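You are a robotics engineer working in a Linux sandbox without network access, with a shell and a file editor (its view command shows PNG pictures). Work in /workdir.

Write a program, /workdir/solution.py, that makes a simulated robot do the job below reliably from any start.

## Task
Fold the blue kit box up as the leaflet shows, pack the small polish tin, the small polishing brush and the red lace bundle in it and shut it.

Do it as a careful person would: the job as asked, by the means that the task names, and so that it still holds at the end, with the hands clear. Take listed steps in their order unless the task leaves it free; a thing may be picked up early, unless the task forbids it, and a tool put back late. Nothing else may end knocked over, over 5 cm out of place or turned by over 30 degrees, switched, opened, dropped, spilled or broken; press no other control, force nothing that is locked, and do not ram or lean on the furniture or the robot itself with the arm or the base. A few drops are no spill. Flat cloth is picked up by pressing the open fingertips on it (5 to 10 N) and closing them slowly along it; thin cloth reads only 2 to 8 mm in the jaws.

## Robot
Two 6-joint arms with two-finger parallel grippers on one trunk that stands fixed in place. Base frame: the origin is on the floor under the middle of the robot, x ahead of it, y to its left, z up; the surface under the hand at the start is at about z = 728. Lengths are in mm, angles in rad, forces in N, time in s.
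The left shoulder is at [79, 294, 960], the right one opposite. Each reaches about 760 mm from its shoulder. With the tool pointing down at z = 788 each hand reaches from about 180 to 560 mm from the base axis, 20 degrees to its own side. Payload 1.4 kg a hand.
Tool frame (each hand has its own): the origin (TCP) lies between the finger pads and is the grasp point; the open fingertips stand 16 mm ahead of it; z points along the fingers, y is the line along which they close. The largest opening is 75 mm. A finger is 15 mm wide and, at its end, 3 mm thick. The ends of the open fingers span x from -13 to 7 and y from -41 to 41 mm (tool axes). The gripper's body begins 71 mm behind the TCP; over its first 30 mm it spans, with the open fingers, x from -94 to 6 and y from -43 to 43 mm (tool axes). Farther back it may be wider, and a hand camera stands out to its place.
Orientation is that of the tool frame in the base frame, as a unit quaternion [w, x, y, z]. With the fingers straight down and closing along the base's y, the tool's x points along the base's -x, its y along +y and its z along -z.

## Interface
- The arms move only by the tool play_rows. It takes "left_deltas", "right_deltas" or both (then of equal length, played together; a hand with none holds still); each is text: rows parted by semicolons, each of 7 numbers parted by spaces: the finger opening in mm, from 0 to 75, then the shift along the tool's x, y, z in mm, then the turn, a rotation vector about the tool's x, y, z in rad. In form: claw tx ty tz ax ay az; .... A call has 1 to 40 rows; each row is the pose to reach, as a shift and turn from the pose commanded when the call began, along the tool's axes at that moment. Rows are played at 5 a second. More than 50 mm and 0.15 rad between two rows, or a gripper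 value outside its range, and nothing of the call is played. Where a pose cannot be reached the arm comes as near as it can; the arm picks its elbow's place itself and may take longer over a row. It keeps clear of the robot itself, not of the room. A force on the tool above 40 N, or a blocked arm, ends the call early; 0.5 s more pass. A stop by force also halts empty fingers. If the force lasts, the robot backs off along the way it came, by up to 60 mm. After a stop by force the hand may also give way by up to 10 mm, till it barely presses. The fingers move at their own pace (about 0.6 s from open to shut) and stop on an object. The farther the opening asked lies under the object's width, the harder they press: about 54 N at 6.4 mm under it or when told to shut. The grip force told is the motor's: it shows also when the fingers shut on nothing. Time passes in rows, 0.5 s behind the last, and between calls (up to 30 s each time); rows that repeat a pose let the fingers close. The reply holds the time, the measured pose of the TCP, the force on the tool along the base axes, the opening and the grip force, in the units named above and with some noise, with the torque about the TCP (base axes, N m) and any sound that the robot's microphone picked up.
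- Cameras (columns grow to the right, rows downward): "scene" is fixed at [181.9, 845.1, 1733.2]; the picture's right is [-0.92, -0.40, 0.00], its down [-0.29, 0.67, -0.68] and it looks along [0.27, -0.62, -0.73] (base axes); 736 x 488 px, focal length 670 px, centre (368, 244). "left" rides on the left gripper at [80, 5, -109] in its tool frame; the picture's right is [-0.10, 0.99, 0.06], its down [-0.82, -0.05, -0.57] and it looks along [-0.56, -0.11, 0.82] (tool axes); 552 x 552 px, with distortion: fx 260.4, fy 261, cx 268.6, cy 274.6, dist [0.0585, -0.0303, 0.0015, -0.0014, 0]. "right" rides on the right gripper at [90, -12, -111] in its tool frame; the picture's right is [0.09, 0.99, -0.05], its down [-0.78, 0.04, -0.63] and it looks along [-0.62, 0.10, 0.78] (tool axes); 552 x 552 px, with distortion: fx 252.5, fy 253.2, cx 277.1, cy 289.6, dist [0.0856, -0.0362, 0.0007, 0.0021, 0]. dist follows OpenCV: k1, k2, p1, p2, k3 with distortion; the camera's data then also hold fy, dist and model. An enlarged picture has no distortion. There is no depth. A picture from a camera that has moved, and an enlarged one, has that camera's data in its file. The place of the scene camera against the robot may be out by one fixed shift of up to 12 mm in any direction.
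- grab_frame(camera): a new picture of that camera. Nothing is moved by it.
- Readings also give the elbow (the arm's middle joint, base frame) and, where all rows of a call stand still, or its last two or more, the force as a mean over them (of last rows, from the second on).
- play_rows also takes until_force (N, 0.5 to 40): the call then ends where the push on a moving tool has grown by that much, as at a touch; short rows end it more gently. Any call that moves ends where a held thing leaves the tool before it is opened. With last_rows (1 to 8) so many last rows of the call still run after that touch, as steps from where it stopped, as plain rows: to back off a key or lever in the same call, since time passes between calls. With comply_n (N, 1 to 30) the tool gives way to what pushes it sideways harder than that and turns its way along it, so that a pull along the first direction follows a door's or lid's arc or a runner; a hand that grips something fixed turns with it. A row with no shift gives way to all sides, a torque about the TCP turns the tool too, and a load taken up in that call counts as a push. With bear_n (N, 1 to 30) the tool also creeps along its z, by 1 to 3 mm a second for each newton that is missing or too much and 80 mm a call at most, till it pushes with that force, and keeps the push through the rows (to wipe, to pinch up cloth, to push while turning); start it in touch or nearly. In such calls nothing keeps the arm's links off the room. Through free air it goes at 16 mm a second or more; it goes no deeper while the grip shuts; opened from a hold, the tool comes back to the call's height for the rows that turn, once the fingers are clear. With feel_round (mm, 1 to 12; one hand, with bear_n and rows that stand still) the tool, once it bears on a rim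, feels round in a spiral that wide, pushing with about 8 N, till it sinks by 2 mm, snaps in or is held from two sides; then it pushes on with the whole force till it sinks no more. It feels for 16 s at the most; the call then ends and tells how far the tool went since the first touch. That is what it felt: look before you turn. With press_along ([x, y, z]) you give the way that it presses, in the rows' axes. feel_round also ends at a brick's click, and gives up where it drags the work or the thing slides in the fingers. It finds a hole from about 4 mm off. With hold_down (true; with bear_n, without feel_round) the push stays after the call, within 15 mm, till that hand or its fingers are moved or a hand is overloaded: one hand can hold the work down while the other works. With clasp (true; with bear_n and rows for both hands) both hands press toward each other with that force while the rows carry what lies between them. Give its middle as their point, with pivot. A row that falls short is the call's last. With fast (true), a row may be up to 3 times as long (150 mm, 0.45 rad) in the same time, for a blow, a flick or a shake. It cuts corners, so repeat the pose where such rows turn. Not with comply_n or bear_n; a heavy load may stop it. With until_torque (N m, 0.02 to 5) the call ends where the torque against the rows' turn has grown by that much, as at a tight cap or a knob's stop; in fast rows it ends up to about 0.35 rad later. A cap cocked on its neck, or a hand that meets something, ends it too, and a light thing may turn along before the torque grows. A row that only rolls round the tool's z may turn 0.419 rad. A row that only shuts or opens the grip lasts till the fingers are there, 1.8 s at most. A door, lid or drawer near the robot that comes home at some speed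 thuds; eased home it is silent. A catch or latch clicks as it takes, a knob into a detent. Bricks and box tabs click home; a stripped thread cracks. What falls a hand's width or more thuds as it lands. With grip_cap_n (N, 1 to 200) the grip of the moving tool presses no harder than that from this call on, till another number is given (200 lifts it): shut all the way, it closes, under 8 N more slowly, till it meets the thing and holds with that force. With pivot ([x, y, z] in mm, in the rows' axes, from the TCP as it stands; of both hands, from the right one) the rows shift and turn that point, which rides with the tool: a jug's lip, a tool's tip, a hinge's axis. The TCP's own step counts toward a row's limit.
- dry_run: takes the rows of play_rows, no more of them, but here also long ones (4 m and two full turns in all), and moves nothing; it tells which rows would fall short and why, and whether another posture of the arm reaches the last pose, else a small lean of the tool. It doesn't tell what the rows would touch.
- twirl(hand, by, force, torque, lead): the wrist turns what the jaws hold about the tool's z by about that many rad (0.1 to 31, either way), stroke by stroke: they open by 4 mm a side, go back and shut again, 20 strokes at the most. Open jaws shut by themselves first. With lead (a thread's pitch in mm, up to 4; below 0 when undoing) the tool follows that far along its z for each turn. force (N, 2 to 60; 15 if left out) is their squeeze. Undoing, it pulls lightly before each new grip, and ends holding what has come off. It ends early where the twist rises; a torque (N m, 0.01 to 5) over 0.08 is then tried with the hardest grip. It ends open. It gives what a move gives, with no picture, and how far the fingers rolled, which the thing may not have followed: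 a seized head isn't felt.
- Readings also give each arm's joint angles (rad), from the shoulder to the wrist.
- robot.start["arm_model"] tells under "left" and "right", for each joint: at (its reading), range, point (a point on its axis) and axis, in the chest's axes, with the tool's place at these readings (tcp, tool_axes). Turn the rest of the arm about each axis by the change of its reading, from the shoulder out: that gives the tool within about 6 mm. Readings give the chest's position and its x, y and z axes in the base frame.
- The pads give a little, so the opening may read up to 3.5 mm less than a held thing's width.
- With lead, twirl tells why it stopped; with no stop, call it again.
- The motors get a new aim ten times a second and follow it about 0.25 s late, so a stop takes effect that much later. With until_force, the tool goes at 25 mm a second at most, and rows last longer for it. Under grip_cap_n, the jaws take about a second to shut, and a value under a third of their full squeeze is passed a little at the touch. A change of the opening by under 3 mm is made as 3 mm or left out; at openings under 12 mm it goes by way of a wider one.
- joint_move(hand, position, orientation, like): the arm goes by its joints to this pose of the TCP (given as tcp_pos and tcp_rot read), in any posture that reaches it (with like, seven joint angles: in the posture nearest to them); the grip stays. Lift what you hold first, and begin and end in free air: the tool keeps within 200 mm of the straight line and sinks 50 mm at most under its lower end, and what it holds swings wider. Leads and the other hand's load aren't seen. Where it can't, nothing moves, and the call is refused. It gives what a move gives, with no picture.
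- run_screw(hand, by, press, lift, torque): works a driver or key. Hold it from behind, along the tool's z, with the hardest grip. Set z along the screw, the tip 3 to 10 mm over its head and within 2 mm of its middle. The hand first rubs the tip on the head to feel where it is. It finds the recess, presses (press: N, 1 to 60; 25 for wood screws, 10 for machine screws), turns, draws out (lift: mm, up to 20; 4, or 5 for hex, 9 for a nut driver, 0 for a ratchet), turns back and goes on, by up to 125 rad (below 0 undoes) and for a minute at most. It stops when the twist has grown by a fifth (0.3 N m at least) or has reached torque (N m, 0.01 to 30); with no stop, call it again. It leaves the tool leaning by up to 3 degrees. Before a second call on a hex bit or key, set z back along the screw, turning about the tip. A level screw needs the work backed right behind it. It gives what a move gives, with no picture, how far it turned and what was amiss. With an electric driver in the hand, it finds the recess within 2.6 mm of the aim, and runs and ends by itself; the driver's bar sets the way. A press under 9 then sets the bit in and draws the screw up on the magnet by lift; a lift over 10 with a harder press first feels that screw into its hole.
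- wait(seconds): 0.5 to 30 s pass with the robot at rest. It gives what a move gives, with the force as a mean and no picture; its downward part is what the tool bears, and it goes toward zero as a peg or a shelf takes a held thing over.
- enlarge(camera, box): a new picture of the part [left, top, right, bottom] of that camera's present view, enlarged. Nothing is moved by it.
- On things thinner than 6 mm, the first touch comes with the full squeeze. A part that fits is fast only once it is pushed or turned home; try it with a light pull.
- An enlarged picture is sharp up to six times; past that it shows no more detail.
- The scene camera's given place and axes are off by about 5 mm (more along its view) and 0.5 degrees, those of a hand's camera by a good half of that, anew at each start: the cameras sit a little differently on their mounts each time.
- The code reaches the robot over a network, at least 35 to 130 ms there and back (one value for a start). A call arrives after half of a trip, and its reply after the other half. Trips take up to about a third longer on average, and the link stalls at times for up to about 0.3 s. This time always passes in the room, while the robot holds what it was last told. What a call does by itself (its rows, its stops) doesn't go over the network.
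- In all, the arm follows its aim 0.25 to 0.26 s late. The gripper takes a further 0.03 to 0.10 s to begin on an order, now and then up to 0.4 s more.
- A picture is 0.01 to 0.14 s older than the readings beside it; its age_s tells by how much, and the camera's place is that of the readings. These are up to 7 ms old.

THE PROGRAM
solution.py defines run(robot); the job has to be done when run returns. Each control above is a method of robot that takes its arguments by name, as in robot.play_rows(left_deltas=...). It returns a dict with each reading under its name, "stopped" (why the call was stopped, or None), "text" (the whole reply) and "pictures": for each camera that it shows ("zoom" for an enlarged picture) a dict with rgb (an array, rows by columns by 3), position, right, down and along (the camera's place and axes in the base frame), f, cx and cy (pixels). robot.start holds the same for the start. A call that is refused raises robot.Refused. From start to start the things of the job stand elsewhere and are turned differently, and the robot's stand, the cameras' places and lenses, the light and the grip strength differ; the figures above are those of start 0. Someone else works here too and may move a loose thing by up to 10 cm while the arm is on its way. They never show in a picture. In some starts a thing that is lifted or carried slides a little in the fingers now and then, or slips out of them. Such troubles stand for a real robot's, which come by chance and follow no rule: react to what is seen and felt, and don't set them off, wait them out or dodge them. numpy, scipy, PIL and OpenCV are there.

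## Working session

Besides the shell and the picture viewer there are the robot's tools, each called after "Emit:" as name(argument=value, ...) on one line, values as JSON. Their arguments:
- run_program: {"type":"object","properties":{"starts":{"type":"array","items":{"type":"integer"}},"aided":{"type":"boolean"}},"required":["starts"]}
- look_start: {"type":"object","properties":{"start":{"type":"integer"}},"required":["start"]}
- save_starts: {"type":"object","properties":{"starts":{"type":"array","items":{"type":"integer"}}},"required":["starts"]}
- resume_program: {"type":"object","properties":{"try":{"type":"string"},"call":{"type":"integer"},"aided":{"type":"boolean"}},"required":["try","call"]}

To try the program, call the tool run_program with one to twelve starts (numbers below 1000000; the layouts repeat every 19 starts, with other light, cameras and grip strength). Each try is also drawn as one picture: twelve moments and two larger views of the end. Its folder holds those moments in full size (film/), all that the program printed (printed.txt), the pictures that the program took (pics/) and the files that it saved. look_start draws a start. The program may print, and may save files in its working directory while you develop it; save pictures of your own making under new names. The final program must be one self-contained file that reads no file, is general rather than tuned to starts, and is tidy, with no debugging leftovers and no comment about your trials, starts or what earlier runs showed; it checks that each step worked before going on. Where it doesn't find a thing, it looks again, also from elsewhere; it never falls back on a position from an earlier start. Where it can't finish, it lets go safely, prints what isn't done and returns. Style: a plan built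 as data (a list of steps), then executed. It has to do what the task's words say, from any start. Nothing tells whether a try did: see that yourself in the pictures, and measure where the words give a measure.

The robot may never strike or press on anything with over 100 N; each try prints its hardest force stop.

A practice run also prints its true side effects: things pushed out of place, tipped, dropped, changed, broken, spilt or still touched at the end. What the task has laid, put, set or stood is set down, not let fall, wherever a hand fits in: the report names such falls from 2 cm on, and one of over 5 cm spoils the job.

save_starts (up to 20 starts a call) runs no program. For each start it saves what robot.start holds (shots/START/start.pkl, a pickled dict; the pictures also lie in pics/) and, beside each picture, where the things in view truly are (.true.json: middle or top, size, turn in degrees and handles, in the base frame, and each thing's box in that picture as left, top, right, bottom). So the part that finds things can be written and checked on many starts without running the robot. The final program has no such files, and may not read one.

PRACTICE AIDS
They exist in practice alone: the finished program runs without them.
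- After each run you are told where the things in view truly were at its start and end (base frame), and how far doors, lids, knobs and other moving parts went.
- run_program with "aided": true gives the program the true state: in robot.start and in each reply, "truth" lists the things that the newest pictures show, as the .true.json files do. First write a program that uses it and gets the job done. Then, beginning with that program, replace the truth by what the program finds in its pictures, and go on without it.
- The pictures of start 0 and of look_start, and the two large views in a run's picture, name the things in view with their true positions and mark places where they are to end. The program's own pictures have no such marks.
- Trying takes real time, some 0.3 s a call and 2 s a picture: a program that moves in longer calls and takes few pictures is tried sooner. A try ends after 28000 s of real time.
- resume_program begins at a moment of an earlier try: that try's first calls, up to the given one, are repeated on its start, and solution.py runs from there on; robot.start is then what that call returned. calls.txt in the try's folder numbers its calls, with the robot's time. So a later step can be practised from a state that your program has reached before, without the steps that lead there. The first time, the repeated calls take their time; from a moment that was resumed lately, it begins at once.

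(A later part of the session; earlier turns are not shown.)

```bash
cd /workdir && cat src/e_job.py src/f_carry.py
```

```text
# ------------------------------------------------------- the hands at the box
#
# Poses are told in the box frame as for the right hand; for the left hand they are mirrored.

UPRIGHT = vec([0, -1, 0], [-1, 0, 0], [0, 0, -1])


def aim(lean=0, toward=0, spin=0):
    """Tool axes: the wrist leans toward one heading, and the jaws close along another."""
    return rot(Z, toward) @ rot(Y, lean) @ rot(Z, spin - toward) @ UPRIGHT


def pose(point, axes, gap=0, force=(0, 0, 0), at=(0, 0, 0)):
    """The goal that brings a spot of the hand (from between its fingertips, in tool axes) to the point."""
    return Goal(point - axes @ at, axes, gap, vec(*force))


def placed(frame, hand, goal):
    """The goal in the base frame."""
    mirror = frame.axes * (-SIDE[hand], 1, 1)
    return Goal(frame.origin + mirror @ goal.tip, mirror @ goal.axes * (1, -SIDE[hand], 1), goal.gap, mirror @ goal.force)


def both(value):
    return dict.fromkeys(HANDS, value)


TABLE_FRAME = Box((0, 0, 730), -90)
ASIDE = pose((330, 300, 200), aim())
SURVEY = [pose((130, 380, 190), aim(0, 0, -20)), ASIDE, pose((400, 420, 225), aim(0, 0, 90)),
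          pose((400, 550, 230), aim(15, -90, 90)), pose((180, 550, 220), aim(15, -90, 90)), pose((180, 440, 200), aim(0, 0, 90))]
SEARCH = [pose((130, 320, 190), aim(0, 0, 60)), pose((260, 400, 190), aim()), pose((480, 330, 200), aim()),
          pose((500, 500, 225), aim(0, 0, 30)), pose((290, 580, 215), aim(15, -90, 20)), pose((130, 520, 200), aim(10, -90, 20))]
LOOKOUTS = [pose((140, 100, 150), aim(20, 0, 100)), pose((135, -15, 115), aim(0, 0, 10))]


class Job:
    """The robot and what it knows about the table."""

    def __init__(self, robot):
        self.rig = Rig(robot)
        self.arms = self.rig.arms
        self.doubts = {arm: np.diag(ERROR_SPREAD ** 2) for arm in self.arms.values()}
        self.box = self.table = self.turning_point = self.station = None
        self.places, self.stations, self.locked, self.setbacks = {}, {}, set(), Counter()

    @contextmanager
    def trying(self, *choice):
        """Counts a failure against the choice that led to it, so that another one is preferred next time."""
        self.setbacks[choice] += 1
        yield
        self.setbacks[choice] -= 1

    def move(self, paths, **pace):
        self.rig.move({hand: [placed(self.box, hand, goal) for goal in path] for hand, path in paths.items()}, **pace)

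    def travel(self, goals, level=90, hold=2):
        self.rig.travel({hand: placed(self.box, hand, goal) for hand, goal in goals.items()},
                        self.box.origin[2] + level, hold)

    def local(self, hand, vector):
        return vector @ self.box.axes * (-SIDE[hand], 1, 1)

    def where(self, hand, at=(0, 0, 0)):
        """Where a spot of the hand has got to."""
        tip, axes = self.arms[hand].pose()
        return self.local(hand, tip + axes * (1, -SIDE[hand], 1) @ at - self.box.origin)

    def follow(self, hand, grip):
        """Takes the box to have moved with the hand that holds it by this grip."""
        goal, (tip, axes) = placed(self.box, hand, grip), self.arms[hand].pose()
        turn = np.degrees(log(axes @ goal.axes.T)[2])
        origin = tip + rot(Z, turn) @ (self.box.origin - goal.tip)
        self.box = Box((*origin[:2], self.box.origin[2]), self.box.yaw + turn, self.box.angles)

    def hold_down(self, hand, force):
        """Sets the hand down on the card under it and presses."""
        goal = self.arms[hand].goal
        goal = goal.shifted(Z * (self.box.origin[2] + CARD - goal.tip[2]))
        self.rig.move({hand: [goal, replace(goal, force=-force * Z)]}, step=6)

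    def feel_table(self, hand):
        """Lowers the hand till it touches; tells how far over its former goal that is."""
        arm = self.arms[hand]
        goal = arm.goal
        self.rig.move({hand: [replace(goal.shifted(-10 * Z), force=-1.5 * Z)]}, step=6, hold=3)
        return arm.pose()[0][2] - goal.tip[2]

    def ease_off(self, hand):
        goal = self.arms[hand].goal
        self.rig.move({hand: [goal.shifted(), goal.shifted(15 * Z)]}, step=6)

    def snap(self, hands=HANDS):
        """Pictures from hands that have come to rest in free air."""
        views = []
        for hand in hands:
            self.arms[hand].learn_friction()
            picture = self.rig.robot.grab_frame(camera=hand)['pictures'][hand]
            views.append(View(picture, self.arms[hand], self.arms[OTHER[hand]]))
        return views

    def look_from(self, poses, frame, level=90):
        views = []
        for goal in poses:
            self.rig.travel({hand: arm.eased(placed(frame, hand, goal)) for hand, arm in self.arms.items()},
                            frame.origin[2] + level, hold=4)
            views += self.snap()
        return views

    def look(self, expected):
        """Measures the box anew, beginning with the expected angles of the creases that were worked on."""
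        for _ in range(3):
            last = self.box
            views = self.look_from(LOOKOUTS, Box(last.origin, np.clip(last.yaw, -110, -70)))
            box = measure_box(last, views, expected, self.locked)
            self.box = box or match_silhouette(last, self.look_from(SURVEY[:2], TABLE_FRAME, 190), 220, range(0, 360, 6))[0]
            if box and box.is_near(last, 25, 10):
                return views
        raise Failed('the box is not seen clearly')

    def outlines(self, but=None):
        return [place.outline(thing) for thing, place in self.places.items() if thing is not but]

    def expect_card(self, hands, thickness=CARD):
        for hand in hands:
            if not thickness - 2.2 < self.arms[hand].gap < thickness + 4:
                raise Failed(f'the {hand} jaws read {self.arms[hand].gap:.1f} mm where they should hold {thickness:.0f} mm of card')

    def let_go(self):
        """Stops pressing, opens the jaws and draws the hands back, up and out to their sides."""
        paths, middle = {}, (self.box or TABLE_FRAME).origin
        for hand, arm in self.arms.items():
            rest = Goal(*arm.pose(), arm.goal.gap)
            loose = replace(rest, gap=min(arm.gap + 14 * (arm.gap > 1), 75))
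            clear = arm.eased(loose.drawn_back(35).raised_to(middle[2] + 90))
            paths[hand] = rest, loose, clear, clear.shifted(arm.side * Y * max(170 - arm.side * (clear.tip - middle)[1], 0))
        for k in range(4):
            with suppress(Failed, self.rig.robot.Refused):
                self.rig.move({hand: [path[k]] for hand, path in paths.items()}, step=10, hold=3)
        self.rig.realign()


class Push:
    """Moves a hand against a resistance, adding the force that its lag asks for."""

    def __init__(self, job, hand, gain=.6):
        self.job, self.hand, self.gain, self.extra = job, hand, gain, np.zeros(3)

    def to(self, goal, low, high, axes=np.eye(3), hold=1):
        """The force is kept between low and high along the axes."""
        force = np.clip(goal.force @ axes + self.extra, low, high)
        self.go(replace(goal, force=axes @ force), hold)
        arm, ways = self.job.arms[self.hand], self.job.local(self.hand, np.eye(3)) @ axes
        give = ways.T @ arm.compliance() @ ways
        wanted = give @ force + self.gain * arm.lag() @ ways
        for k in [0, 1, 2] * 30:
            force[k] = np.clip(force[k] + (wanted[k] - give[k] @ force) / give[k, k], low[k], high[k])
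        self.extra = force - goal.force @ axes

    def go(self, goal, hold):
        self.job.move({self.hand: [goal]}, step=6, hold=hold)


class BracedPush(Push):
    """A push that the other hand takes up; the goals move along with that hand."""

    def __init__(self, job, hand):
        super().__init__(job, hand, .5)
        self.brace = job.arms[OTHER[hand]]
        self.start = self.brace.pose()

    def go(self, goal, hold=1):
        goal, (tip, axes) = placed(self.job.box, self.hand, goal), self.brace.pose()
        turn = exp(Z * log(axes @ self.start[1].T))
        goal.tip[:2] = (tip + turn @ (goal.tip - self.start[0]))[:2]
        self.job.rig.move({self.hand: [goal], self.brace.name: [replace(self.brace.goal, force=vec(*-goal.force[:2], -8))]},
                          step=6, hold=hold + 1)


class Hinge:
    """A crease as the hands meet it."""

    def __init__(self, point, axis, flat):
        self.point, self.axis, self.flat = vec(*point), axis, flat

    def axes(self, angle):
        """Outward along the panel, the way that it folds, and along the crease."""
        out = rot(self.axis, angle) @ self.flat
        return np.c_[out, np.cross(self.axis, out), self.axis]

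    def at(self, angle, out, ahead=0, along=0):
        return self.point + self.axes(angle) @ (out, ahead, along)

    def swing(self, goal, angle):
        turn = rot(self.axis, angle)
        return Goal(self.point + turn @ (goal.tip - self.point), turn @ goal.axes, goal.gap, turn @ goal.force)


SIDE_HINGE = Hinge((96.5, 0, 1.5), -Y, X)
FRONT_HINGE = Hinge((0, -66.5, 1.5), -X, -Y)
BACK_HINGE = Hinge((0, 66.5, 1.5), X, Y)
WING_HINGE = Hinge((92.3, 180, 1.5), -Y, X)
FINGER_BACK = (0, 1.5, 0)


# ---------------------------------------------------------- carrying things

LOW, HIGH = 32.0, 66.0                      # things are carried this high over the table, and over the box's wall


@dataclass
class Grip:
    """A way to hold a thing: the hand, its heading against the thing's, and its lean along and across the thing."""
    hand: str
    turn: float
    pitch: float
    roll: float
    rise: float                             # of the fingertips over the thing's underside

    def goal(self, place, gap=0, height=0):
        heading, ahead = rot(Z, place.heading + self.turn), -self.pitch / 6
        return pose(place.at + heading @ (ahead, 0, 6 + self.rise + height),
                    heading @ rot(X, self.roll) @ rot(Y, self.pitch) @ DOWN, gap, at=(-2, 0, -6))


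def trouble_meter(job, hand):
    """A function that tells how awkward a goal is for the arm, and whether it crowds the box or the waiting arm."""
    def trouble(goal):
        _, _, elbow, _, _, twist = arm.solve(goal)
        room = clearance(arm.balls(goal), obstacles)
        return 20 * arm.strain(goal) + 80 * max(.9 - elbow, 0) + 3 * abs(twist) + 5 * max(4 - room, 0)

    arm, waiting = job.arms[hand], job.arms[OTHER[hand]].balls(placed(TABLE_FRAME, OTHER[hand], ASIDE))
    obstacles = np.r_[job.box.raised_card(), waiting + (0, 0, 0, 20), waiting + (0, 0, -65, 20)]
    return trouble


def choose_grip(job, thing, targets):
    """The easiest grip that takes the thing from where it lies to one of each hand's targets, and that target."""
    place, wide, best = job.places[thing], thing.size[1] + 12, (np.inf, None, None)
    meters = {hand: trouble_meter(job, hand) for hand in HANDS}
    rolls = range(-10, 11, 10) if thing.round else range(-20, 21, 10)
    leans = sorted(product(range(-40, 31, 10), rolls), key=lambda lean: abs(lean[0]) + 3 * abs(lean[1]))
    for (pitch, roll), (hand, arm), turn in product(leans, job.arms.items(), range(0, 360, 30 if thing.round else 180)):
        grip, trouble = Grip(hand, turn, pitch, roll, 2 + abs(roll) / 4), meters[hand]
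        cost = (trouble(grip.goal(place, wide)) + abs(pitch) + 3 * abs(roll) + .1 * abs(place.at[1] - arm.foot[1])
                + 25 * job.setbacks[thing, hand])
        for rank, target in enumerate(targets[hand] if cost < best[0] else ()):
            option = cost + trouble(replace(grip, roll=0).goal(target, wide)) + .1 * rank, grip, target
            best = min(best, option, key=lambda choice: choice[0])
    return best[1:]


def seek(job, rounds=(SURVEY, SEARCH)):
    """Looks over the table, and from other places in each round, as long as a thing's place is not known."""
    for poses in rounds:
        if len(job.places) < len(THINGS):
            job.places = find_things(job.look_from(poses, TABLE_FRAME), job.box, job.places)
    missing = [thing.name for thing in THINGS if thing not in job.places]
    if missing:
        raise Failed('not seen: ' + ', '.join(missing))


def vantages(job, grip, place):
    """Three poses from which the camera sees the place from well above: over the grip, or with the camera at the side."""
    def cost(goal):
        return trouble(goal) + 1000 * max(.82 - unit(goal.tip + goal.axes @ CAMERA - place.at)[2], 0)

    arm, trouble = job.arms[grip.hand], trouble_meter(job, grip.hand)
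    toward = np.degrees(np.arctan2(*(arm.foot - place.at)[1::-1]))
    goals = [arm.eased(grip.goal(place, 75).shifted(shift)) for shift in vec((0, 0, 65), (-30, 30, 110), (-30, -30, 110))]
    for back, spin in product((90, 130), (0, 180)):
        goals.append(min((pose(place.at, aim(lean, toward, toward + spin), 75, at=(10, 0, back)) for lean in range(0, 36, 5)), key=cost))
    return [goals[k] for k in np.argsort([cost(goal) + 20 * rank for rank, goal in enumerate(goals)])[:3]]


def lies_as_seen(job, thing, grip):
    """Brings the hand over the thing and finds it anew; tells whether the grip still suits."""
    arm, helper, last = job.arms[grip.hand], OTHER[grip.hand], job.places.pop(thing)
    grid = Grid(last.at, 125, 3)
    for goal in vantages(job, grip, last):
        job.rig.travel({grip.hand: goal, helper: placed(TABLE_FRAME, helper, ASIDE)}, last.at[2] + 100, hold=4)
        views = job.snap([grip.hand])
        if last.boxed:
            place = find_in_box(thing, views, job.box, job.outlines())
        else:
            place = find_thing(thing, views, grid, job.box.origin[2], distance_to(grid.paint(job.outlines()), grid) > 5)
        if place:
            place.heading = last.heading + (0 if thing.round else wrap(2 * (place.heading - last.heading)) / 2)
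            job.places[thing] = place
            return (np.linalg.norm(place.at - last.at) < 25 and abs(place.heading - last.heading) < 12
                    and arm.strain(grip.goal(place)) < arm.strain(grip.goal(last)) + 3)
    raise Failed(f'the {thing.name} is no longer where it was seen')


def set_down(job, thing, grip, place, height, spare):
    """Takes the held thing to the place at this height, lowers it with care and opens the jaws by the spare."""
    arm, above = job.arms[grip.hand], grip.goal(place, 0, height)
    job.rig.travel({grip.hand: arm.eased(above)}, above.tip[2], hold=1)
    for lower in np.linspace(height, 0, int(height / 16) + 1)[1:]:
        job.rig.move({grip.hand: [grip.goal(place, 0, lower)]}, step=8, hold=1 + (lower == 0))
        if arm.lag()[2] < -12:
            raise Failed(f'something is in the way of the {thing.name}')
    if arm.gap > 10:
        job.places[thing] = place
    opening = min(arm.gap + spare, 75)
    job.rig.move({grip.hand: [grip.goal(place, opening)]}, hold=3)
    job.rig.move({grip.hand: [arm.eased(grip.goal(place, opening, 60))]}, step=12)


def take_hold(job, thing, grip, place):
    """Sets the open fingers down on both sides of the thing and shuts them."""
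    hand, arm, wide = grip.hand, job.arms[grip.hand], min(thing.size[1] + (14 if place.boxed else 28), 75)
    job.rig.travel({hand: arm.eased(grip.goal(place, wide, 50))}, place.at[2], hold=0)
    job.rig.move({hand: [grip.goal(place, wide)]}, step=10)
    off = job.feel_table(hand) + 1
    if off > 11:
        raise Failed(f'the fingers do not get down beside the {thing.name}')
    job.rig.move({hand: [grip.goal(place, wide, off), grip.goal(place, 0, off - abs(grip.roll) / 4)]}, hold=5)
    if not -14 < arm.gap - thing.size[1] < 8:
        raise Failed(f'the {thing.name} is not between the fingers')


def move_thing(job, thing, targets, height, spare, gate=None):
    """Carries the thing to the easiest of the targets; it is kept low as far as the gate."""
    for _ in range(4):
        grip, target = choose_grip(job, thing, targets)
        if lies_as_seen(job, thing, grip):
            break
    else:
        del job.places[thing]
        raise Failed(f'the {thing.name} is seen somewhere else each time')
    arm, place, level = job.arms[grip.hand], job.places.pop(thing), replace(grip, roll=0)
    with job.trying(thing, grip.hand):
        take_hold(job, thing, grip, place)
        try:
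            if gate:
                waypoint = level.goal(Place(gate(place), target.heading), 0, LOW)
                job.rig.travel({grip.hand: waypoint}, grip.goal(place, 0, LOW).tip[2], hold=0)
            set_down(job, thing, level, target, height, spare)
        except Failed:
            job.rig.wait(1)
            if arm.gap > 10 and thing not in job.places:
                set_down(job, thing, grip, place, height, spare)
            raise
    if thing not in job.places:
        raise Failed(f'the {thing.name} slipped out')


def is_packed(job, thing):
    """Whether the thing lies on the box's floor, clear of where the wings and the flap go."""
    outline = (job.places[thing].outline(thing) - job.box.origin[:2]) @ job.box.axes[:2, :2]
    return job.places[thing].boxed and (np.abs(outline - (0, 5)) < (88, 59)).all()


def berths(job, thing, hand):
    """The best free spot for the thing in the box, at the headings that it may have there."""
    def cost(option):
        x, y, turn = option
        outline = Place(job.box.spread(vec(x, y)), job.box.yaw + turn).outline(thing)
        room = min([sample(others, grid.cells(outline)).min(), 14])
        return min(abs(x + SIDE[hand] * thing.column), abs(abs(x) - thing.column) + 10) + abs(y - 4) + (90 - turn) - 15 * room

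    grid = Grid(job.box.origin, 130, 2)
    others = distance_to(grid.paint(job.outlines(thing)), grid)
    x, y, turn = min([*product(range(-60, 61, 5), [4], [90]), *product(range(-35, 36, 5), range(-26, 35, 10), [0])], key=cost)
    turns = sorted(range(-150, 181, 30), key=abs) if thing.round else (0, 180)
    return [Place(job.box.origin + job.box.axes @ (x, y, CARD), job.box.yaw + turn + more, True) for more in turns]


def take_stock(job):
    """Looks what lies in the box, and seeks on the table what is missing."""
    views = job.look({})
    job.places = {thing: place for thing, place in job.places.items() if not place.boxed}
    for thing in [thing for thing in THINGS if thing not in job.places]:
        place = find_in_box(thing, views, job.box, job.outlines())
        if place:
            job.places[thing] = place
    seek(job)


def pack(job, *things):
    """Sees to it that these things lie in the box."""
    def gate(place):
        return job.box.origin + job.box.axes @ (175 * np.sign((place.at - job.box.origin) @ job.box.axes[:, 0]), -10, 0)

    take_stock(job)
    for thing in things:
        if not is_packed(job, thing):
            far = np.linalg.norm(job.places[thing].at - job.box.origin) > 190
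            move_thing(job, thing, {hand: berths(job, thing, hand) for hand in HANDS}, HIGH, 10, gate if far else None)
            take_stock(job)
    for thing in things:
        if not is_packed(job, thing):
            raise Failed(f'the {thing.name} is not seen lying well inside the box')
```

```bash
cd /workdir && cat src/g_prepare.py src/i_shut.py src/z_plan.py
```

```text
# ------------------------------------------------------------ getting ready

GAUGING = [pose((130, 0, 120), aim(0, 0, 20)), pose((130, -40, 60), aim(10, 0, 90)), pose((100, 0, 80), aim(45, 20, 20)),
           pose((130, 150, 70), aim(45, -30, 40)), pose((110, 40, 100), aim(35, -50, 40)), pose((110, 30, 50), aim(20, -40, -10))]


def around(half):
    """Points all along a symmetric outline."""
    corners = np.array(symmetric(half), float)
    return np.concatenate([np.linspace(a, b, 1 + int(np.linalg.norm(b - a) / 20), endpoint=False)
                           for a, b in zip(corners, np.roll(corners, -1, 0))])


BLANK_ZONE = around([(92, -163), (141, -110), (141, 100), (129, 214), (77, 271)])
FINGER_ZONE = around([(92, -163), (165, -115), (165, 115), (129, 214), (77, 271)])
HAND_ZONE = around([(100, -170), (190, -125), (222, -15), (222, 95), (195, 235), (100, 275)])
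# Spots on the rim, and the force with which a finger there turns the pinned blank to the left.
RIM_SPOTS = {(132, 178): (-2.7, 0), (85, 253): (-2, -.6), (-118, 119): (0, -2.8),
             (-144, -55): (3, 0), (-95, -134): (1.8, 0), (116, -125): (0, 3)}


def survey(job):
    views = job.look_from(SURVEY, TABLE_FRAME)
    fit = find_blank(views, job.doubts, TABLE_FRAME.origin[2])
    job.box, job.doubts = fit.box, {arm: fit.doubt(arm) for arm in job.doubts}
    job.places = find_things(views, job.box, {})
    seek(job, [SEARCH])
    job.table = TableMap(views, job.box, job.places)
    choose_stations(job)
    choose_turning_point(job)


def choose_stations(job):
    """Where the box is to stand for the sides, for the front wall and for the lid."""
    def overhang(*corner):
        return table.short(table.inland, origins[:, None] + TABLE_FRAME.spread(symmetric([corner])), 0)

    table = job.table
    origins = Grid((382, 8), 46, 4).xy.reshape(-1, 2)
    crowding = 20 * table.short(table.room, origins[:, None] + TABLE_FRAME.spread(FINGER_ZONE), 10)
    stretch = np.maximum(origins[:, 0] + .35 * np.abs(origins[:, 1] - 10) - 388, 0)
    sides = origins[np.argmin(np.linalg.norm(origins - (406, 10), axis=1) + crowding + 4 * overhang(40, -105) + 10 * overhang(165, -15))]
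    lid = origins[np.argmin(np.linalg.norm(origins - sides, axis=1) + crowding + 10 * stretch + 15 * overhang(95, -62))]
    spots = {'sides': sides, 'front': (max(sides[0], 406), sides[1]), 'lid': lid}
    job.stations = {name: Box((*spot, job.box.origin[2]), -90) for name, spot in spots.items()}


def way_through(start, turning_point, end):
    """Poses of the blank as it slides to the turning point, turns there and slides on."""
    turn, via = wrap(end.yaw - start.yaw), vec(*turning_point, start.origin[2])
    return ([start.with_middle(middle, start.yaw) for middle in np.linspace(start.middle, via, 4)]
            + [start.with_middle(via, start.yaw + part) for part in np.linspace(0, turn, 2 + int(abs(turn) / 10))]
            + [start.with_middle(middle, end.yaw) for middle in np.linspace(via, end.middle, 4)])


def choose_turning_point(job):
    def cost(point):
        swept = np.concatenate([box.spread(BLANK_ZONE) for box in way_through(start, point, end)[1:]])
        return (30 * table.short(table.room, swept, 15) + 10 * table.short(table.inland, point[None], 90)
                + 5 * max(np.linalg.norm(point - (420, 0)) - 130, 0) + 20 * max(350 - point[0], 0) + table.short(things, swept, 10)
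                + np.hypot(np.linalg.norm(point - start.middle[:2]), np.linalg.norm(point - end.middle[:2])))

    table, start, end = job.table, job.box, job.stations['sides']
    things = table.away_from(job.outlines())
    job.turning_point = min(Grid((start.middle + end.middle) / 2, 120, 12).xy.reshape(-1, 2), key=cost)


def parking_places(job, thing, needed):
    """For each hand, the best free places near the thing."""
    table, place = job.table, job.places[thing]
    others = table.away_from(job.outlines(thing))
    spots, found = Grid((440, 0), vec(190, 560), 8).xy.reshape(-1, 2), {hand: [] for hand in HANDS}
    for heading in place.heading + np.arange(0, 180, 30):
        outlines = spots[:, None] + Place(np.zeros(3), heading).outline(thing)
        cost = (np.linalg.norm(spots - place.at[:2], axis=1) + .2 * abs(wrap(2 * (heading - place.heading)))
                + 30 * table.short(needed, outlines, 12) + 30 * table.short(table.inland, outlines, 30)
                + 30 * table.short(np.minimum(table.room, others), outlines, 22) + 5 * table.short(table.headroom, outlines, 60))
        for hand, arm in job.arms.items():
            total = cost + 10 * np.maximum(np.abs(np.linalg.norm(spots - arm.foot[:2], axis=1) - 370) - 130, 0)
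            found[hand].append((total.min(), spots[total.argmin()], heading))
    return {hand: [Place(vec(*spot, place.at[2]), heading + turn) for cost, spot, heading in sorted(options, key=lambda o: o[0])
                   for turn in (0, 180) if cost < min(o[0] for o in options) + 120] for hand, options in found.items()}


def make_room(job, thing):
    """Sets the thing aside if it lies where the blank or the hands will pass."""
    seek(job)
    way = way_through(job.box, job.turning_point, job.stations['sides'])
    needed = job.table.away_from([box.spread(BLANK_ZONE) for box in way] + [box.spread(HAND_ZONE) for box in job.stations.values()])
    if job.table.short(needed, job.places[thing].outline(thing), 3):
        move_thing(job, thing, parking_places(job, thing, needed), LOW, 16)


def touching(job, hand, point, axes, force=(0, 0, 0)):
    axes = placed(TABLE_FRAME, hand, pose(Z, axes)).axes
    return job.arms[hand].eased(pose(vec(*point[:2], job.box.origin[2]), axes, 0, force))


def lean_of(goal):
    return np.degrees(np.arccos(min(-goal.axes[2, 2], 1)))


def stroke(job, hand, goals, press):
    """Draws the fingertips through the goals while they press down."""
    arm, end = job.arms[hand], goals[-1].shifted()
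    path = [goals[0].shifted(), replace(goals[0], force=-press * Z)]
    for last, goal in zip(goals, goals[1:]):
        force = goal.force + press * (.5 * unit(goal.tip - last.tip) - Z)
        path += [replace(last.towards(goal, .3), force=force), replace(goal, force=force)]
    job.rig.move({hand: path}, step=12, hold=3)
    for _ in range(3):
        lag = limit((end.tip - arm.pose()[0]) * (1, 1, 0), 15)
        if np.linalg.norm(lag) > 4 and arm.strain(arm.goal.shifted(lag)) < 14:
            job.rig.move({hand: [replace(arm.goal, tip=arm.goal.tip + lag)]}, step=6, hold=2)
    job.rig.move({hand: [replace(end, force=-.6 * press * Z), end, end.shifted(20 * Z)]})


def drag_blank(job, shift):
    """One hand presses on the blank, near its middle, and draws it along."""
    middle = job.box.middle[:2] + 20 * unit(shift)
    hand = LEFT if middle[1] + shift[1] / 2 > 0 else RIGHT
    ways = [[touching(job, hand, middle + (ahead, 0) + share * shift, aim(10, 0, 30)) for share in (0, 1.08)]
            for ahead in (0, 25, -25, 50, -50, 75, -75)]
    goals = min(ways, key=lambda way: sum(job.arms[hand].strain(goal) + max(lean_of(goal) - 16, 0) for goal in way))
    job.rig.travel({hand: goals[0].shifted(15 * Z), OTHER[hand]: placed(TABLE_FRAME, OTHER[hand], ASIDE)}, job.box.origin[2] + 70)
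    stroke(job, hand, goals, 10)


def turn_blank(job, by):
    """One hand pins the blank's middle while the other pushes its rim round, as far as is easy."""
    def option(hand, spot, share):
        arm, helper = job.arms[hand], job.arms[OTHER[hand]]
        stages = [box.with_middle(box.middle, box.yaw + turn) for turn in np.linspace(-4 * way, share * by, 2 + int(abs(share * by) / 10))]
        points = np.array([stage.spread(vec(*spot) * (way, 1)) for stage in stages])
        goals = [touching(job, hand, point, aim(0, 0, 90), stage.axes[:, :2] * (way, 1) @ RIM_SPOTS[spot])
                 for point, stage in zip(points, stages)]
        pin = touching(job, helper.name, box.middle, aim(35, 0, 30))
        room = min(clearance(arm.balls(goal), helper.balls(pin)) for goal in goals)
        aside = (arm.side * (points[:, 1] - box.middle[1])).min()
        cost = (job.table.short(job.table.inland, points, 20) + max(map(arm.strain, goals)) + helper.strain(pin) + 2 * max(22 - room, 0)
                + max(map(lean_of, goals)) - 10 * share - .08 * aside + 25 * job.setbacks[hand, spot])
        return cost, hand, spot, goals, pin

    box, way = job.box, np.sign(by)
    _, hand, spot, goals, pin = min((option(*choice) for choice in product(HANDS, RIM_SPOTS, (1, .7, .4))), key=lambda o: o[0])
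    with job.trying(hand, spot):
        job.rig.travel({hand: goals[0].shifted(15 * Z), OTHER[hand]: pin.shifted(15 * Z)}, box.origin[2] + 70)
        job.hold_down(OTHER[hand], 8)
        job.rig.move({hand: [goals[0].shifted()]}, step=6, hold=0)
        level = job.feel_table(hand)
        stroke(job, hand, [replace(goal, tip=goal.tip + level * Z) for goal in goals], 2.5)
        job.ease_off(OTHER[hand])


def find_blank_again(job):
    ahead = np.clip(job.box.middle[0] - 40, 330, 420)
    views = job.look_from([pose((140, ahead, 170), aim(0, 0, 15))], TABLE_FRAME)
    job.box = refit_box(match_silhouette(job.box, views, 170, range(-69, 70, 3))[0], views)


def bring_blank(job, name):
    """Draws the blank to where it has room to turn, turns it and draws it on to a station."""
    station = job.stations[name]
    for slack in np.linspace(1, 2.2, 16):
        find_blank_again(job)
        turn = wrap(station.yaw - job.box.yaw)
        shift = (station.middle[:2] if abs(turn) < 15 else job.turning_point) - job.box.middle[:2]
        if abs(turn) > 3 * slack and np.linalg.norm(shift) < 30:
            turn_blank(job, np.clip(turn, -62, 62))
        elif np.linalg.norm(shift) > 6 * slack:
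            drag_blank(job, limit(shift, 140))
        else:
            job.station = name
            return
    raise Failed('the flat box does not follow the hands')


def gauge(job):
    """Learns from pictures of the blank, and by touching it, where the fingertips truly are."""
    fit = fit_blank(job.box, job.look_from(GAUGING, job.box, 50), job.doubts, 3)
    job.travel(both(pose((120, 0, 15), aim())), 50)
    job.move(both([pose((120, 0, 0), aim()), pose((120, 0, 0), aim(), 0, -3 * Z)]), step=5, hold=3)
    for arm in job.arms.values():
        fit.touch(arm, CARD - .3)
    job.doubts = {arm: fit.doubt(arm) for arm in job.doubts}
    job.move(both([pose((120, 0, CARD), aim()), pose((120, 0, 25), aim())]))


# ----------------------------------------------------------------- shutting

FAR_TIP, NEAR_TIP = (4, -20, 0), (4, 20, 0)
WALL_GRIP = pose((79, -63.2, 41.5), aim(57, 0, 90), 2)
LID_HINGE = Hinge((0, 72, 48), -X, -Y)


def lower_lid(job, hand):
    """One hand holds the front wall while the other swings the lid over, till the wings are in."""
    def behind_lid(back, lid, off=0, force=(0, 0, 0), aside=0):
        back, lid = np.maximum((back, lid), np.minimum(rest, (88, 68)))
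        total = back + lid
        toward = np.interp(total, (50, 90), (-20, 0))
        spot = on_lid(back, lid, pose((np.interp(total, (50, 85), (55, 0)) + aside, 2 + off, 98), UPRIGHT)).tip
        return pose(spot, aim(55, toward, toward + np.interp(total, (90, 136, 158), (0, 40, 64))), 40, force, FAR_TIP)

    helper, rest = OTHER[hand], (job.box.angles['back wall'], job.box.angles['lid'])
    job.travel({helper: replace(WALL_GRIP.shifted(22 * Z), gap=28), hand: behind_lid(*rest, 28, aside=75)}, 100)
    job.move({helper: [replace(WALL_GRIP, gap=28)]}, step=10, hold=3)
    job.move({helper: [WALL_GRIP]}, hold=4)
    job.expect_card([helper], 3 * CARD)
    job.move({hand: [behind_lid(*rest, 28)], helper: [replace(WALL_GRIP, force=-8 * Z)]}, step=10)
    push = BracedPush(job, hand)
    job.move({hand: [behind_lid(55, 8, 14, (0, -.7, .3)), behind_lid(70, 10, 5, (0, -1.2, 0))]}, step=10, hold=2)
    job.move({hand: [behind_lid(85, 13, 0, (0, -1.7, 0))]}, step=10, hold=2)
    for lid, y, z in (26, -1.7, -.7), (39, -1.4, -1.5), (50, -1, -2), (60, -.7, -2.2), (68, -.5, -2.2):
        for _ in range(2):
            push.to(behind_lid(88, lid, 0, (0, y, z)), (-1, -3, -4), (1, 0, 1))


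def rolled(by):
    """The hand lies along the lid; rolling it takes the near finger down in front of the flap."""
    return rot(X, np.interp(by, (0, 30), (0, 18))) @ aim(55, 0, np.interp(by, (-22, 0, 30), (64, 90, 105)))


def backing(point, force=(0, 0, 0)):
    return pose(point, aim(20), 70, force, (4, -35, 0))


def hold_lid_ajar(job, hand, out):
    """The far finger keeps the lid where the wings are in and the flap still clears the wall."""
    push = BracedPush(job, hand)
    for by in -8, 4, 4:
        push.to(pose(LID_HINGE.at(21.5, out), rolled(by), 40, -1.8 * Z, FAR_TIP), (-.5, -1, -5), (.5, .5, 1))


def tuck_flap(job, hand):
    """The near finger pushes the flap over the wall, then takes it down; tells whether it got behind the wall."""
    def push_to(y, z, inward, downward):
        by = np.interp(z, (55, 66, 73, 82), (28, 25, 21, 10))
        push.to(pose((0, y, z), rolled(by), 40, (0, inward, -downward), NEAR_TIP), (-1.5, 0, -7), (.5, 12, 0))
        return job.where(hand, NEAR_TIP)[1:]

    push = BracedPush(job, hand)
    for stage in (-56, 82, 1, 1), (-53, 81, 2, .8), (-47, 78, 4, .6), (-47, 77, 4, .6):
        y, z = push_to(*stage)
    for _ in range(5):
        if y < -48:
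            y, z = push_to(-44, 75, 5.2, .6)
    for _ in range(14):
        if y > -53 and z > 53:
            y, z = push_to(-45, max(z - 6, 48), 5, 1.6)
    return y > -53 and z < 56


def press_lid(job, hand):
    """Tells whether the lid went all the way down."""
    spot, push = job.where(hand, FAR_TIP), BracedPush(job, hand)
    for by in 20, 0, -15:
        push.go(pose(spot, rolled(by), 44, -2 * Z, FAR_TIP))
    for z in 60, 54, 54, 50, 50, 50:
        push.to(pose((0, spot[1] - 3, z), rolled(-15), 44, -2 * Z, FAR_TIP), (-.5, -.3, -6), (.5, .5, 0))
    job.rig.wait(4)
    return job.where(hand, FAR_TIP)[2] < 54


def shut_lid(job, hand):
    """One hand works the lid and its flap; once the wings are in, the other one backs the box up."""
    helper, opened = OTHER[hand], replace(WALL_GRIP, gap=20)
    lower_lid(job, hand)
    out = np.linalg.norm((job.where(hand, FAR_TIP) - LID_HINGE.point)[1:])
    hold_lid_ajar(job, hand, out)
    job.move({helper: [WALL_GRIP, opened]}, hold=2)
    job.move({helper: [opened.shifted(vec(25, 0, 20)), pose((140, -50, 75), opened.axes, 20), pose((135, 85, 70), aim(30, 0, 30), 50),
                       backing((35, 84, 50)), backing((35, 80, 8))]}, turn=.12)
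    job.move({helper: [backing((35, 75, 2)), backing((35, 75, 0), -8 * Z)]}, step=5)
    for _ in range(3):
        with suppress(Slipped):
            hold_lid_ajar(job, hand, out)
            if tuck_flap(job, hand) and press_lid(job, hand):
                break
    else:
        raise Failed('the flap does not go in')
    job.ease_off(hand)
    job.move({helper: [backing((35, 75, 0)), backing((35, 88, 10)), backing((60, 90, 90))]})


def withdraw(job):
    job.rig.travel({hand: placed(TABLE_FRAME, hand, ASIDE) for hand in HANDS}, job.box.origin[2] + 120)


# ----------------------------------------------------------------- the plan

@dataclass
class Step:
    name: str
    action: callable
    arguments: tuple = ()
    creases: dict = field(default_factory=dict)     # the least, the likely and the greatest angle after the step
    tries: int = 3
    locks: tuple = ()                               # the creases that it locks square, which the angles alone do not tell


FOLDING_ORDER = RIGHT, LEFT
PACKING_ORDER = TIN, BRUSH, LACES
PLAN = [
    Step('look over the table', survey),
    *[Step(f'set the {thing.name} out of the way', make_room, (thing,), tries=5) for thing in THINGS],
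    Step('bring the flat box in front of the robot', bring_blank, ('sides',), tries=5),
    Step('gauge the hands against the box', gauge),
    *[Step(f'fold the {hand} side up', fold_side, (hand,),
           {hand + ' side': (76, 84, 105), hand + ' front ear': (-60, -13, 60), hand + ' back ear': (-60, -13, 60)}, tries=8)
      for hand in FOLDING_ORDER],
    *[Step(f'fold the {hand} back ear in', fold_ear, (hand, 'back'),
           {hand + ' back ear': (72, 87, 115), hand + ' side': (50, 77, 110)}) for hand in FOLDING_ORDER],
    Step('loosen the back wall', start_back_wall, (), {'back wall': (12, 18, 50)}),
    Step('move the tray to where the front wall can be worked', carry_tray, ('front',)),
    *[Step(f'fold the {hand} front ear in', fold_ear, (hand, 'front'),
           {hand + ' front ear': (72, 87, 115), hand + ' side': (50, 81, 110)}) for hand in FOLDING_ORDER],
    Step('loosen the front wall', start_front_wall, (), {'front wall': (13, 21, 60)}),
    Step('roll the front wall over and lock it', lock_front_wall, (RIGHT,),
         {'front wall': (82, 89.5, 98), 'wall top': (60, 84, 110), 'inner wall': (75, 95, 120)},
         locks=('front wall', 'wall top', 'inner wall', 'left side', 'right side', 'left front ear', 'right front ear')),
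    Step('move the tray to where the lid can be worked', carry_tray, ('lid',)),
    Step('loosen the lid wings', start_wings, (), {hand + ' wing': (35, 54, 125) for hand in HANDS}),
    *[Step(f'fold the {hand} lid wing in', fold_wing, (hand,), {hand + ' wing': (87, 96, 135)}) for hand in FOLDING_ORDER],
    Step('raise the back wall and fold the flap in', raise_back_and_fold_flap, (RIGHT,),
         {'back wall': (25, 41, 70), 'lid': (-15, 2, 30), 'flap': (48, 63, 100)}),
    *[Step(f'pack the {thing.name}', pack, PACKING_ORDER[:count], tries=6) for count, thing in enumerate(PACKING_ORDER, 1)],
    Step('shut the lid', shut_lid, (RIGHT,), {'back wall': (78, 87, 98), 'lid': (85, 94, 130), 'flap': (45, 86, 130)}),
    Step('take the hands clear', withdraw),
]


def perform(job, step):
    """Does the step, after putting the box back on its station if it has strayed."""
    if job.station and step.action is not carry_tray and not job.box.is_near(job.stations[job.station], 25, 8):
        upright = all(job.box.angles[hand + ' side'] > 65 for hand in HANDS)
        (carry_tray if upright else bring_blank)(job, job.station)
    step.action(job, *step.arguments)


def measure(job, step):
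    job.look({crease: likely for crease, (_, likely, _) in step.creases.items()})


def check_creases(job, step):
    for crease, (least, _, greatest) in step.creases.items():
        if not least <= job.box.angles[crease] <= greatest:
            raise Failed(f'the {crease} stands at {job.box.angles[crease]:.0f} degrees')


def succeeds(job, step, action):
    try:
        action(job, step)
        return True
    except (Failed, job.rig.robot.Refused) as trouble:
        print(f'{step.name}: {trouble}')
        job.let_go()
        return False


def attempt(job, step):
    """Folding steps are judged by the angles that they leave; the other steps check themselves."""
    for _ in range(step.tries):
        done = succeeds(job, step, perform)
        if step.creases or job.station and not done:
            if not any(succeeds(job, step, measure) for _ in range(2)):
                return False
        if (done or step.creases and not step.locks) and succeeds(job, step, check_creases):
            job.locked.update(step.locks)
            job.box.angles.update(dict.fromkeys(step.locks, 89.5))
            return True
    return False


def execute(job, steps):
    for index, step in enumerate(steps):
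        if not attempt(job, step):
            print('Not done:', '; '.join(left.name for left in steps[index:]))
            return
    print('The box is folded, packed and shut.')


def run(robot):
    execute(Job(robot), PLAN)
```

```bash
cd /workdir && cat src/h_fold.py; cat dev/mk.py
```

```text
# ------------------------------------------------------------------ folding

HOLDING = pose((46, 0, CARD), aim(33, 0, 90), 20, -27 * Z)


def pry_side(job, hand, rest):
    """Presses the backs of the fingers on the side's cut edge and raises it, so that it stays ajar."""
    def on_edge(angle, inward, upward, out=45):
        return pose(SIDE_HINGE.at(angle, out - .35 * inward, -1.5) - deeper, aim(-angle / 2), 0,
                    SIDE_HINGE.axes(angle) @ (-inward, upward, 0), FINGER_BACK)

    helper, deeper = OTHER[hand], 45 * np.sin(np.radians(rest)) * Z
    job.move({hand: [on_edge(rest, 0, 0, 53).shifted(12 * Z), on_edge(rest, 0, 0, 52), on_edge(rest, 0, -3, 50)]}, step=5)
    job.move({hand: [on_edge(rest, 4, -3), on_edge(rest, 15, -4)],
              helper: [HOLDING, replace(HOLDING, force=HOLDING.force - 6 * X)]}, step=4, hold=2)
    job.move({hand: [on_edge(rest, 15, 0)]}, hold=0)
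    for angle in np.arange(rest + 7, 56, 7):
        job.move({hand: [on_edge(angle, np.interp(angle, (28, 42), (15, 13.5)), min(.26 * (angle - rest), 5))]},
                 step=30, turn=.14, hold=0)
        x, _, z = job.where(hand) + deeper - SIDE_HINGE.point
        if np.hypot(x, z) < 30:
            job.move({hand: [on_edge(42, 0, 0), on_edge(42, 0, 0, 75)], helper: [HOLDING]})
            job.ease_off(helper)
            raise Failed('the fingers slipped off the edge')
        if np.degrees(np.arctan2(z, x)) > 36:
            break
    job.rig.wait(1.5)
    job.move({hand: [on_edge(30, 7, 2.5), on_edge(18, 2, 0), on_edge(18, 0, 0, 55)], helper: [HOLDING]}, step=5)


def fold_side(job, hand):
    """Pries the side ajar, wedges a finger under it and folds it well past upright, since it springs back."""
    def wedge(point, force=(0, 0, 0), lean=45):
        return pose(point, aim(lean), 30, force, (0, -15, 0))

    def folding(angle, out, ahead=0, force=0):
        return pose(SIDE_HINGE.at(angle, out, ahead), aim(np.clip(170 - angle, 15, 45)), 0,
                    SIDE_HINGE.axes(angle)[:, 1] * force, FINGER_BACK)

    helper, rest = OTHER[hand], max(job.box.angles[hand + ' side'], 0)
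    job.travel({helper: HOLDING.shifted(17 * Z), hand: pose((150, 0, 25), aim())})
    job.move({helper: [HOLDING.shifted(), HOLDING]}, step=6)
    if rest < 10:
        pry_side(job, hand, rest)
    job.move({hand: [wedge((150, 0, 40), lean=20), wedge((150, 0, 8))]}, turn=.12)
    job.move({hand: [wedge((148, 0, 2), (0, 0, -.5)), wedge((130, 0, 2), (-1, 0, -.5))]}, step=5)
    push = Push(job, hand)
    for angle in 12, 30, 50, 70, 90:
        axes = SIDE_HINGE.axes(angle)
        push.to(wedge(SIDE_HINGE.at(angle, 33, -1.5), 5 * axes[:, 1]), (-2, -1, -1), (2, 14, 1), axes)
    job.move({hand: [wedge((112, 0, 32), (-1, 0, 0)), wedge((128, 0, 22)), wedge((150, 0, 25)),
                     pose((145, 0, 18), aim(45)), pose((130, 0, 18), aim(45))]}, step=8)
    push = Push(job, hand)
    for angle in 45, 70, 90, 110, 128, 138, 149, 149, 149, 149, 149:
        push.to(folding(angle, 36, -1.5, angle / 35 if angle < 130 else 9), (-2, -1, -1), (2, 12, 1), SIDE_HINGE.axes(angle))
    job.rig.wait(5)
    job.move({hand: [folding(angle, 38) for angle in range(136, 60, -12)]}, step=5)
    job.ease_off(helper)


def fold_ear(job, hand, end):
    """Sweeps an ear in over the floor, pushing low down so that the side stays upright."""
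    way = 1 if end == 'back' else -1
    hinge, helper = Hinge((96.5, 63.2 * way, 0), Z * way, Y * way), OTHER[hand]

    def on_ear(angle, out, height, force=1, facing=None):
        facing = angle if facing is None else facing
        axes = aim(np.interp(facing, (50, 110), (30, 15)), 0, np.clip(90 + way * (facing - 90), 10, 100 if way > 0 else 130))
        return pose(hinge.at(angle, out) + height * Z, axes, 0, force * hinge.axes(angle)[:, 1])

    job.travel({helper: pose((45, 0, 20), aim(26)), hand: pose((125, 106 * way, 12), on_ear(0, 0, 0).axes)}, 70)
    job.hold_down(helper, 20)
    for part in ([(-15, 45, 12), (10, 45, 12), (35, 45, 12)], [(55, 43, 14)], [(75, 40, 18)], [(95, 37, 22)],
                 [(115, 37, 22), (136, 38, 20)]):
        job.move({hand: [on_ear(*spot) for spot in part]}, step=6)
    job.rig.wait(3)
    job.move({hand: [on_ear(angle, 42, 20, 0, 136) for angle in (115, 90, 70, 50)]}, step=8)
    job.ease_off(helper)


def grip_sides(job, grip):
    """Takes a side wall in each hand."""
    job.travel(both(replace(grip.shifted(42 * Z), gap=36)))
    job.move(both([replace(grip, gap=36)]), step=10)
    job.move(both([grip]), hold=4)
    job.expect_card(HANDS)


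def release_sides(job, grip):
    job.move(both([replace(grip, gap=30)]), hold=3)
    job.move(both([replace(grip.shifted(42 * Z), gap=30)]))


def carry_tray(job, name):
    """Lifts the tray a little by its sides and sets it on a station."""
    job.station, station, grip = name, job.stations[name], pose((98, 0, 22), aim(12, -90))
    if job.box.is_near(station, 10, 4):
        return
    grip_sides(job, grip)
    job.move(both([grip.shifted(3 * Z)]))
    job.box = Box((*station.origin[:2], job.box.origin[2]), station.yaw, job.box.angles)
    job.move(both([grip.shifted(3 * Z), grip]), step=8, turn=.04, hold=3)
    release_sides(job, grip)
    job.look({})


def rock(job, hinge, grips):
    """Rocks the tray over a crease, so that the table bends the panel beyond it; takes the first grip that is easy."""
    def strain(grip):
        return sum(arm.strain(placed(job.box, hand, goal)) for hand, arm in job.arms.items()
                   for goal in (grip, grip.shifted(42 * Z), hinge.swing(grip, -46)))

    grip = min(grips, key=strain)
    grip_sides(job, grip)
    job.move(both([replace(hinge.swing(grip, -angle), force=-min(angle / 8, 3) * Z) for angle in np.linspace(0, 46, 6)]))
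    job.rig.wait(3)
    job.move(both([hinge.swing(grip, -angle) for angle in np.linspace(46, 0, 7)]))
    release_sides(job, grip)


def start_front_wall(job):
    rock(job, FRONT_HINGE, [pose((98, -20, 20), aim(lean, 90)) for lean in (15, 18, 12, 21, 9)])


def start_back_wall(job):
    rock(job, BACK_HINGE, [pose((98, -12, 20), aim(lean, -90)) for lean in range(37, 18, -3)])


ROLLING = aim(20, 0, 90)
ROLL_AT = 28.0                              # where along the front wall it is rolled
ASTRIDE = pose((ROLL_AT, -63, 12), ROLLING, 2)


def roll_front_wall(job, hand, curled):
    """Raises the front wall and rolls its inner wall over the ears, down to the floor."""
    def on_inner_wall(wall, curl, out):
        top = FRONT_HINGE.at(wall, 45, 0, -ROLL_AT) + 7 * FRONT_HINGE.axes(wall + min(90, .6 * curl))[:, 0]
        return top + FRONT_HINGE.axes(wall + curl) @ (out, -2.5, 0)

    def raising(wall):
        way, gap = FRONT_HINGE.axes(wall)[:, 1], 30 * (wall > 60)
        if curled > 55:
            return pose(FRONT_HINGE.at(wall, 34, -1.5, -ROLL_AT), rot(X, 22) @ ROLLING, 60, 4 * way, (0, 30, 0))
        return pose(on_inner_wall(wall, curled, 41) - (0, 2, 13), ROLLING, gap, 3 * way, (0, -gap / 2, 0))

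    helper, holding, rest = OTHER[hand], pose((43, 5, CARD), aim(27, 0, 15), 0, -30 * Z), job.box.angles['front wall']
    job.travel({helper: holding.shifted(17 * Z), hand: raising(rest).shifted(vec(0, -10, -2))}, 70)
    job.hold_down(helper, 30)
    for angles in (22, 35, 50), (65, 80), (95,):
        push = Push(job, hand)
        for angle in np.maximum(angles, rest):
            push.to(raising(angle), (-2, -1, -1), (2, 7, 1), FRONT_HINGE.axes(angle))
    for curl in range(30, 166, 15):
        if curl > curled:
            point, way = on_inner_wall(90, curl, 31), FRONT_HINGE.axes(90 + curl)[:, 1]
            gap = min(56, point[1] + 84)
            job.move({hand: [pose(point, ROLLING, gap, 7 * way, (0, -gap / 2, 0))],
                      helper: [replace(holding, force=holding.force - 4 * max(way[1], 0) * Y)]}, step=6)
            if np.linalg.norm(job.arms[hand].lag()) > 22:
                raise Failed('the inner wall does not roll over')
    job.move({hand: [ASTRIDE]}, hold=5)
    job.ease_off(helper)


def lock_front_wall(job, hand):
    """Squeezes the rolled wall with one hand and presses on it with the other, till both tabs have clicked."""
    helper, on_top, arm = OTHER[hand], pose((60, -60, 48), aim(32)), job.arms[hand]
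    curled = job.box.angles['wall top'] + job.box.angles['inner wall']
    if curled < 150 or job.box.angles['front wall'] < 75:
        job.rig.clicks = 0
        roll_front_wall(job, hand, min(curled, 115))
    else:
        job.travel({hand: replace(ASTRIDE, gap=56), helper: on_top.shifted(17 * Z)}, 70)
    for press in 30, 32, 34:
        job.move({hand: [ASTRIDE]}, hold=5)
        for _ in range(3):
            if arm.gap > 9.3:
                job.move({hand: [ASTRIDE.shifted(4 * Z), replace(ASTRIDE, force=-1.5 * Z), ASTRIDE]}, hold=5)
        if arm.gap < 7:
            raise Failed('the rolled wall is not between the fingers')
        job.follow(hand, ASTRIDE)
        job.travel({helper: on_top}, 65)
        job.move({helper: [replace(on_top, force=-press * Z)]}, hold=5)
        job.rig.move({hand: [replace(arm.goal, gap=44)]}, hold=4)
        job.ease_off(helper)
        if job.rig.clicks >= 2:
            break
    job.rig.move({hand: [arm.goal.shifted(58 * Z)]})
    if job.rig.clicks < 2:
        raise Failed('the tabs have not clicked home')


def start_wings(job):
    """Takes a lid wing in each hand and turns them up, one after the other."""
    def on_wing(angle, gap=0, off=(0, 0, 0)):
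        return BACK_HINGE.swing(pose(WING_HINGE.at(angle, 20) + off - 2 * Y, aim(90 - angle) @ rot(Y, -12), gap), slope)

    slope = job.box.angles['back wall']
    job.travel(both(on_wing(35, 50, (25, 0, -8))))
    job.move(both([on_wing(35, 50, (-8, 0, -12))]), step=10)
    job.move(both([on_wing(35, 30, (-3, 0, -9)), on_wing(35, 15, (0, 0, -4)), on_wing(35)]), hold=4)
    job.expect_card(HANDS)
    for right, left in ((60, 80, 105), (35, 35, 35)), ((85, 65, 55, 55), (55, 75, 90, 105)):
        job.move({RIGHT: [*map(on_wing, right)], LEFT: [*map(on_wing, left)]}, hold=6)
    job.move({RIGHT: [on_wing(57)], LEFT: [on_wing(80), on_wing(57)]})
    job.move(both([on_wing(57, 14)]), hold=3)
    job.move(both([on_wing(57, 14, (22, 0, 34))]))


def fold_wing(job, hand):
    """Presses the lid on the table and folds a wing almost flat on it; it springs back to upright."""
    def facing(angle):
        return rot(X, 22) @ aim(np.clip(170 - angle, 20, 52))

    helper, holding, slope = OTHER[hand], aim(42, -30, 90), job.box.angles['back wall']
    way_down = [pose(BACK_HINGE.at(angle, 70, off, 25), holding) for angle, off in ((slope, 15), (slope / 2, 1.5), (0, 1.5))]
    job.travel({helper: way_down[0], hand: pose((144, 180, 50), facing(0))})
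    job.move({helper: way_down[1:]}, step=6)
    job.hold_down(helper, 16)
    job.move({hand: [pose((135, 180, 15), facing(0)), pose((118, 180, 15), facing(0))]}, step=8, hold=2)
    push, reached = Push(job, hand), 50
    for _ in range(16):
        angle = min(reached + 20, 153)
        axes, force = WING_HINGE.axes(angle), (angle - 45) / 16
        push.to(pose(WING_HINGE.at(angle, 27.5, .37 * force - 1.5), facing(angle), 0, force * axes[:, 1], FINGER_BACK),
                (-1, 0, 0), (1, force + 8, 0), axes, hold=2)
        x, _, z = job.where(hand, FINGER_BACK) - WING_HINGE.at(angle, 0, .37 * force - 1.5)
        reached = np.degrees(np.arctan2(z, x)) % 360
        if reached > 148:
            break
    job.rig.wait(3)
    job.move({hand: [pose(WING_HINGE.at(angle, 30), facing(angle)) for angle in range(150, 50, -15)]}, step=5)
    job.move({hand: [pose((144, 180, 40), facing(0))]})
    job.move({helper: way_down[::-1]}, step=6)


def on_lid(back, lid, goal):
    """A goal told from the lid's crease as if the lid stood upright, at these angles of back wall and lid."""
    turn = rot(X, back + lid - 90)
    return Goal(BACK_HINGE.at(back, 45) + turn @ goal.tip, turn @ goal.axes, goal.gap, turn @ goal.force)


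def raise_back_and_fold_flap(job, hand):
    """Forks the flap, swings back wall and lid upright, then grips the flap and turns it in."""
    def forking(angle):
        return rot(Z, np.interp(angle, (20, 80), (-25, 0))) @ aim(55, 0, np.interp(angle, (20, 90), (10, 90)))

    def under_flap(angle, along, force=0):
        return pose(BACK_HINGE.at(angle, 186, -1.5, along), forking(angle), 50, force * BACK_HINGE.axes(angle)[:, 1], (0, -25, 0))

    def on_flap(back, lid, flap, gap=0):
        return on_lid(back, lid, pose((30, 0, 123) + 14 * rot(X, flap) @ Z, rot(X, flap) @ forking(90), gap))

    helper, low = OTHER[hand], job.box.angles['back wall'] - 6.5
    job.travel({helper: pose((45, -22, 20), aim(28, -40, 70)), hand: under_flap(low, 140)}, 100)
    job.hold_down(helper, 24)
    job.move({hand: [under_flap(low, 64)]}, step=10)
    job.move({hand: [under_flap(angle, np.interp(angle, (35, 80), (60, 30)), 1.5) for angle in np.linspace(low + 11, 96, 6)]})
    job.move({hand: [on_lid(90, 8, pose((30, -12, 137), forking(90), 26)), on_flap(90, 8, 0)]}, hold=6)
    job.expect_card([hand])
    job.move({hand: [on_flap(75, 0, 40), on_flap(60, 0, 80), on_flap(42, 0, 116)]}, hold=2)
    job.rig.wait(2.5)
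    job.move({hand: [on_flap(47, 0, 66)]})
    job.move({hand: [on_flap(47, 0, 66, 16)]}, hold=3)
    job.move({hand: [on_flap(47, 0, 66, 16).drawn_back(100)]})
    job.ease_off(helper)
"""mk.py [extra dev files] [@run:step] [:stop] [final] -> solution.py from src/*.py (+ hook.py unless 'final')"""
import sys,base64,glob,re
src=''.join(open(f).read() for f in sorted(glob.glob('/workdir/src/[a-z]_*.py'))); st='\nSTATE=None\n'; stop=99
for a in sys.argv[1:]:
    if a[0]=='@':
        r,k=a[1:].split(':'); r,_,n=r.partition('.'); d=glob.glob(f'/workdir/runs/{int(r):03d}_*'+(f'start{n}' if n else ''))[0]; f=glob.glob(f'{d}/ck{k}_*.pkl')[0]; n=int(re.findall(r'_(\d+)\.pkl',f)[0])
        st=f'\nSTATE={base64.b64encode(open(f,"rb").read())!r}\nSTATE_AT=({n},{k})\n'; print('resume',d.split('/')[-1],'call',n)
    elif a[0]==':': stop=int(a[1:])
    elif a=='cheat': pass
    elif a!='final': src+=open(f'/workdir/dev/{a}.py').read()
if 'final' not in sys.argv: src+=open('/workdir/dev/hook.py').read()+st+f'STOP={stop}\nCHEAT={"cheat" in sys.argv}\n'
open('/workdir/solution.py','w').write(src); compile(src,'s','exec')
```

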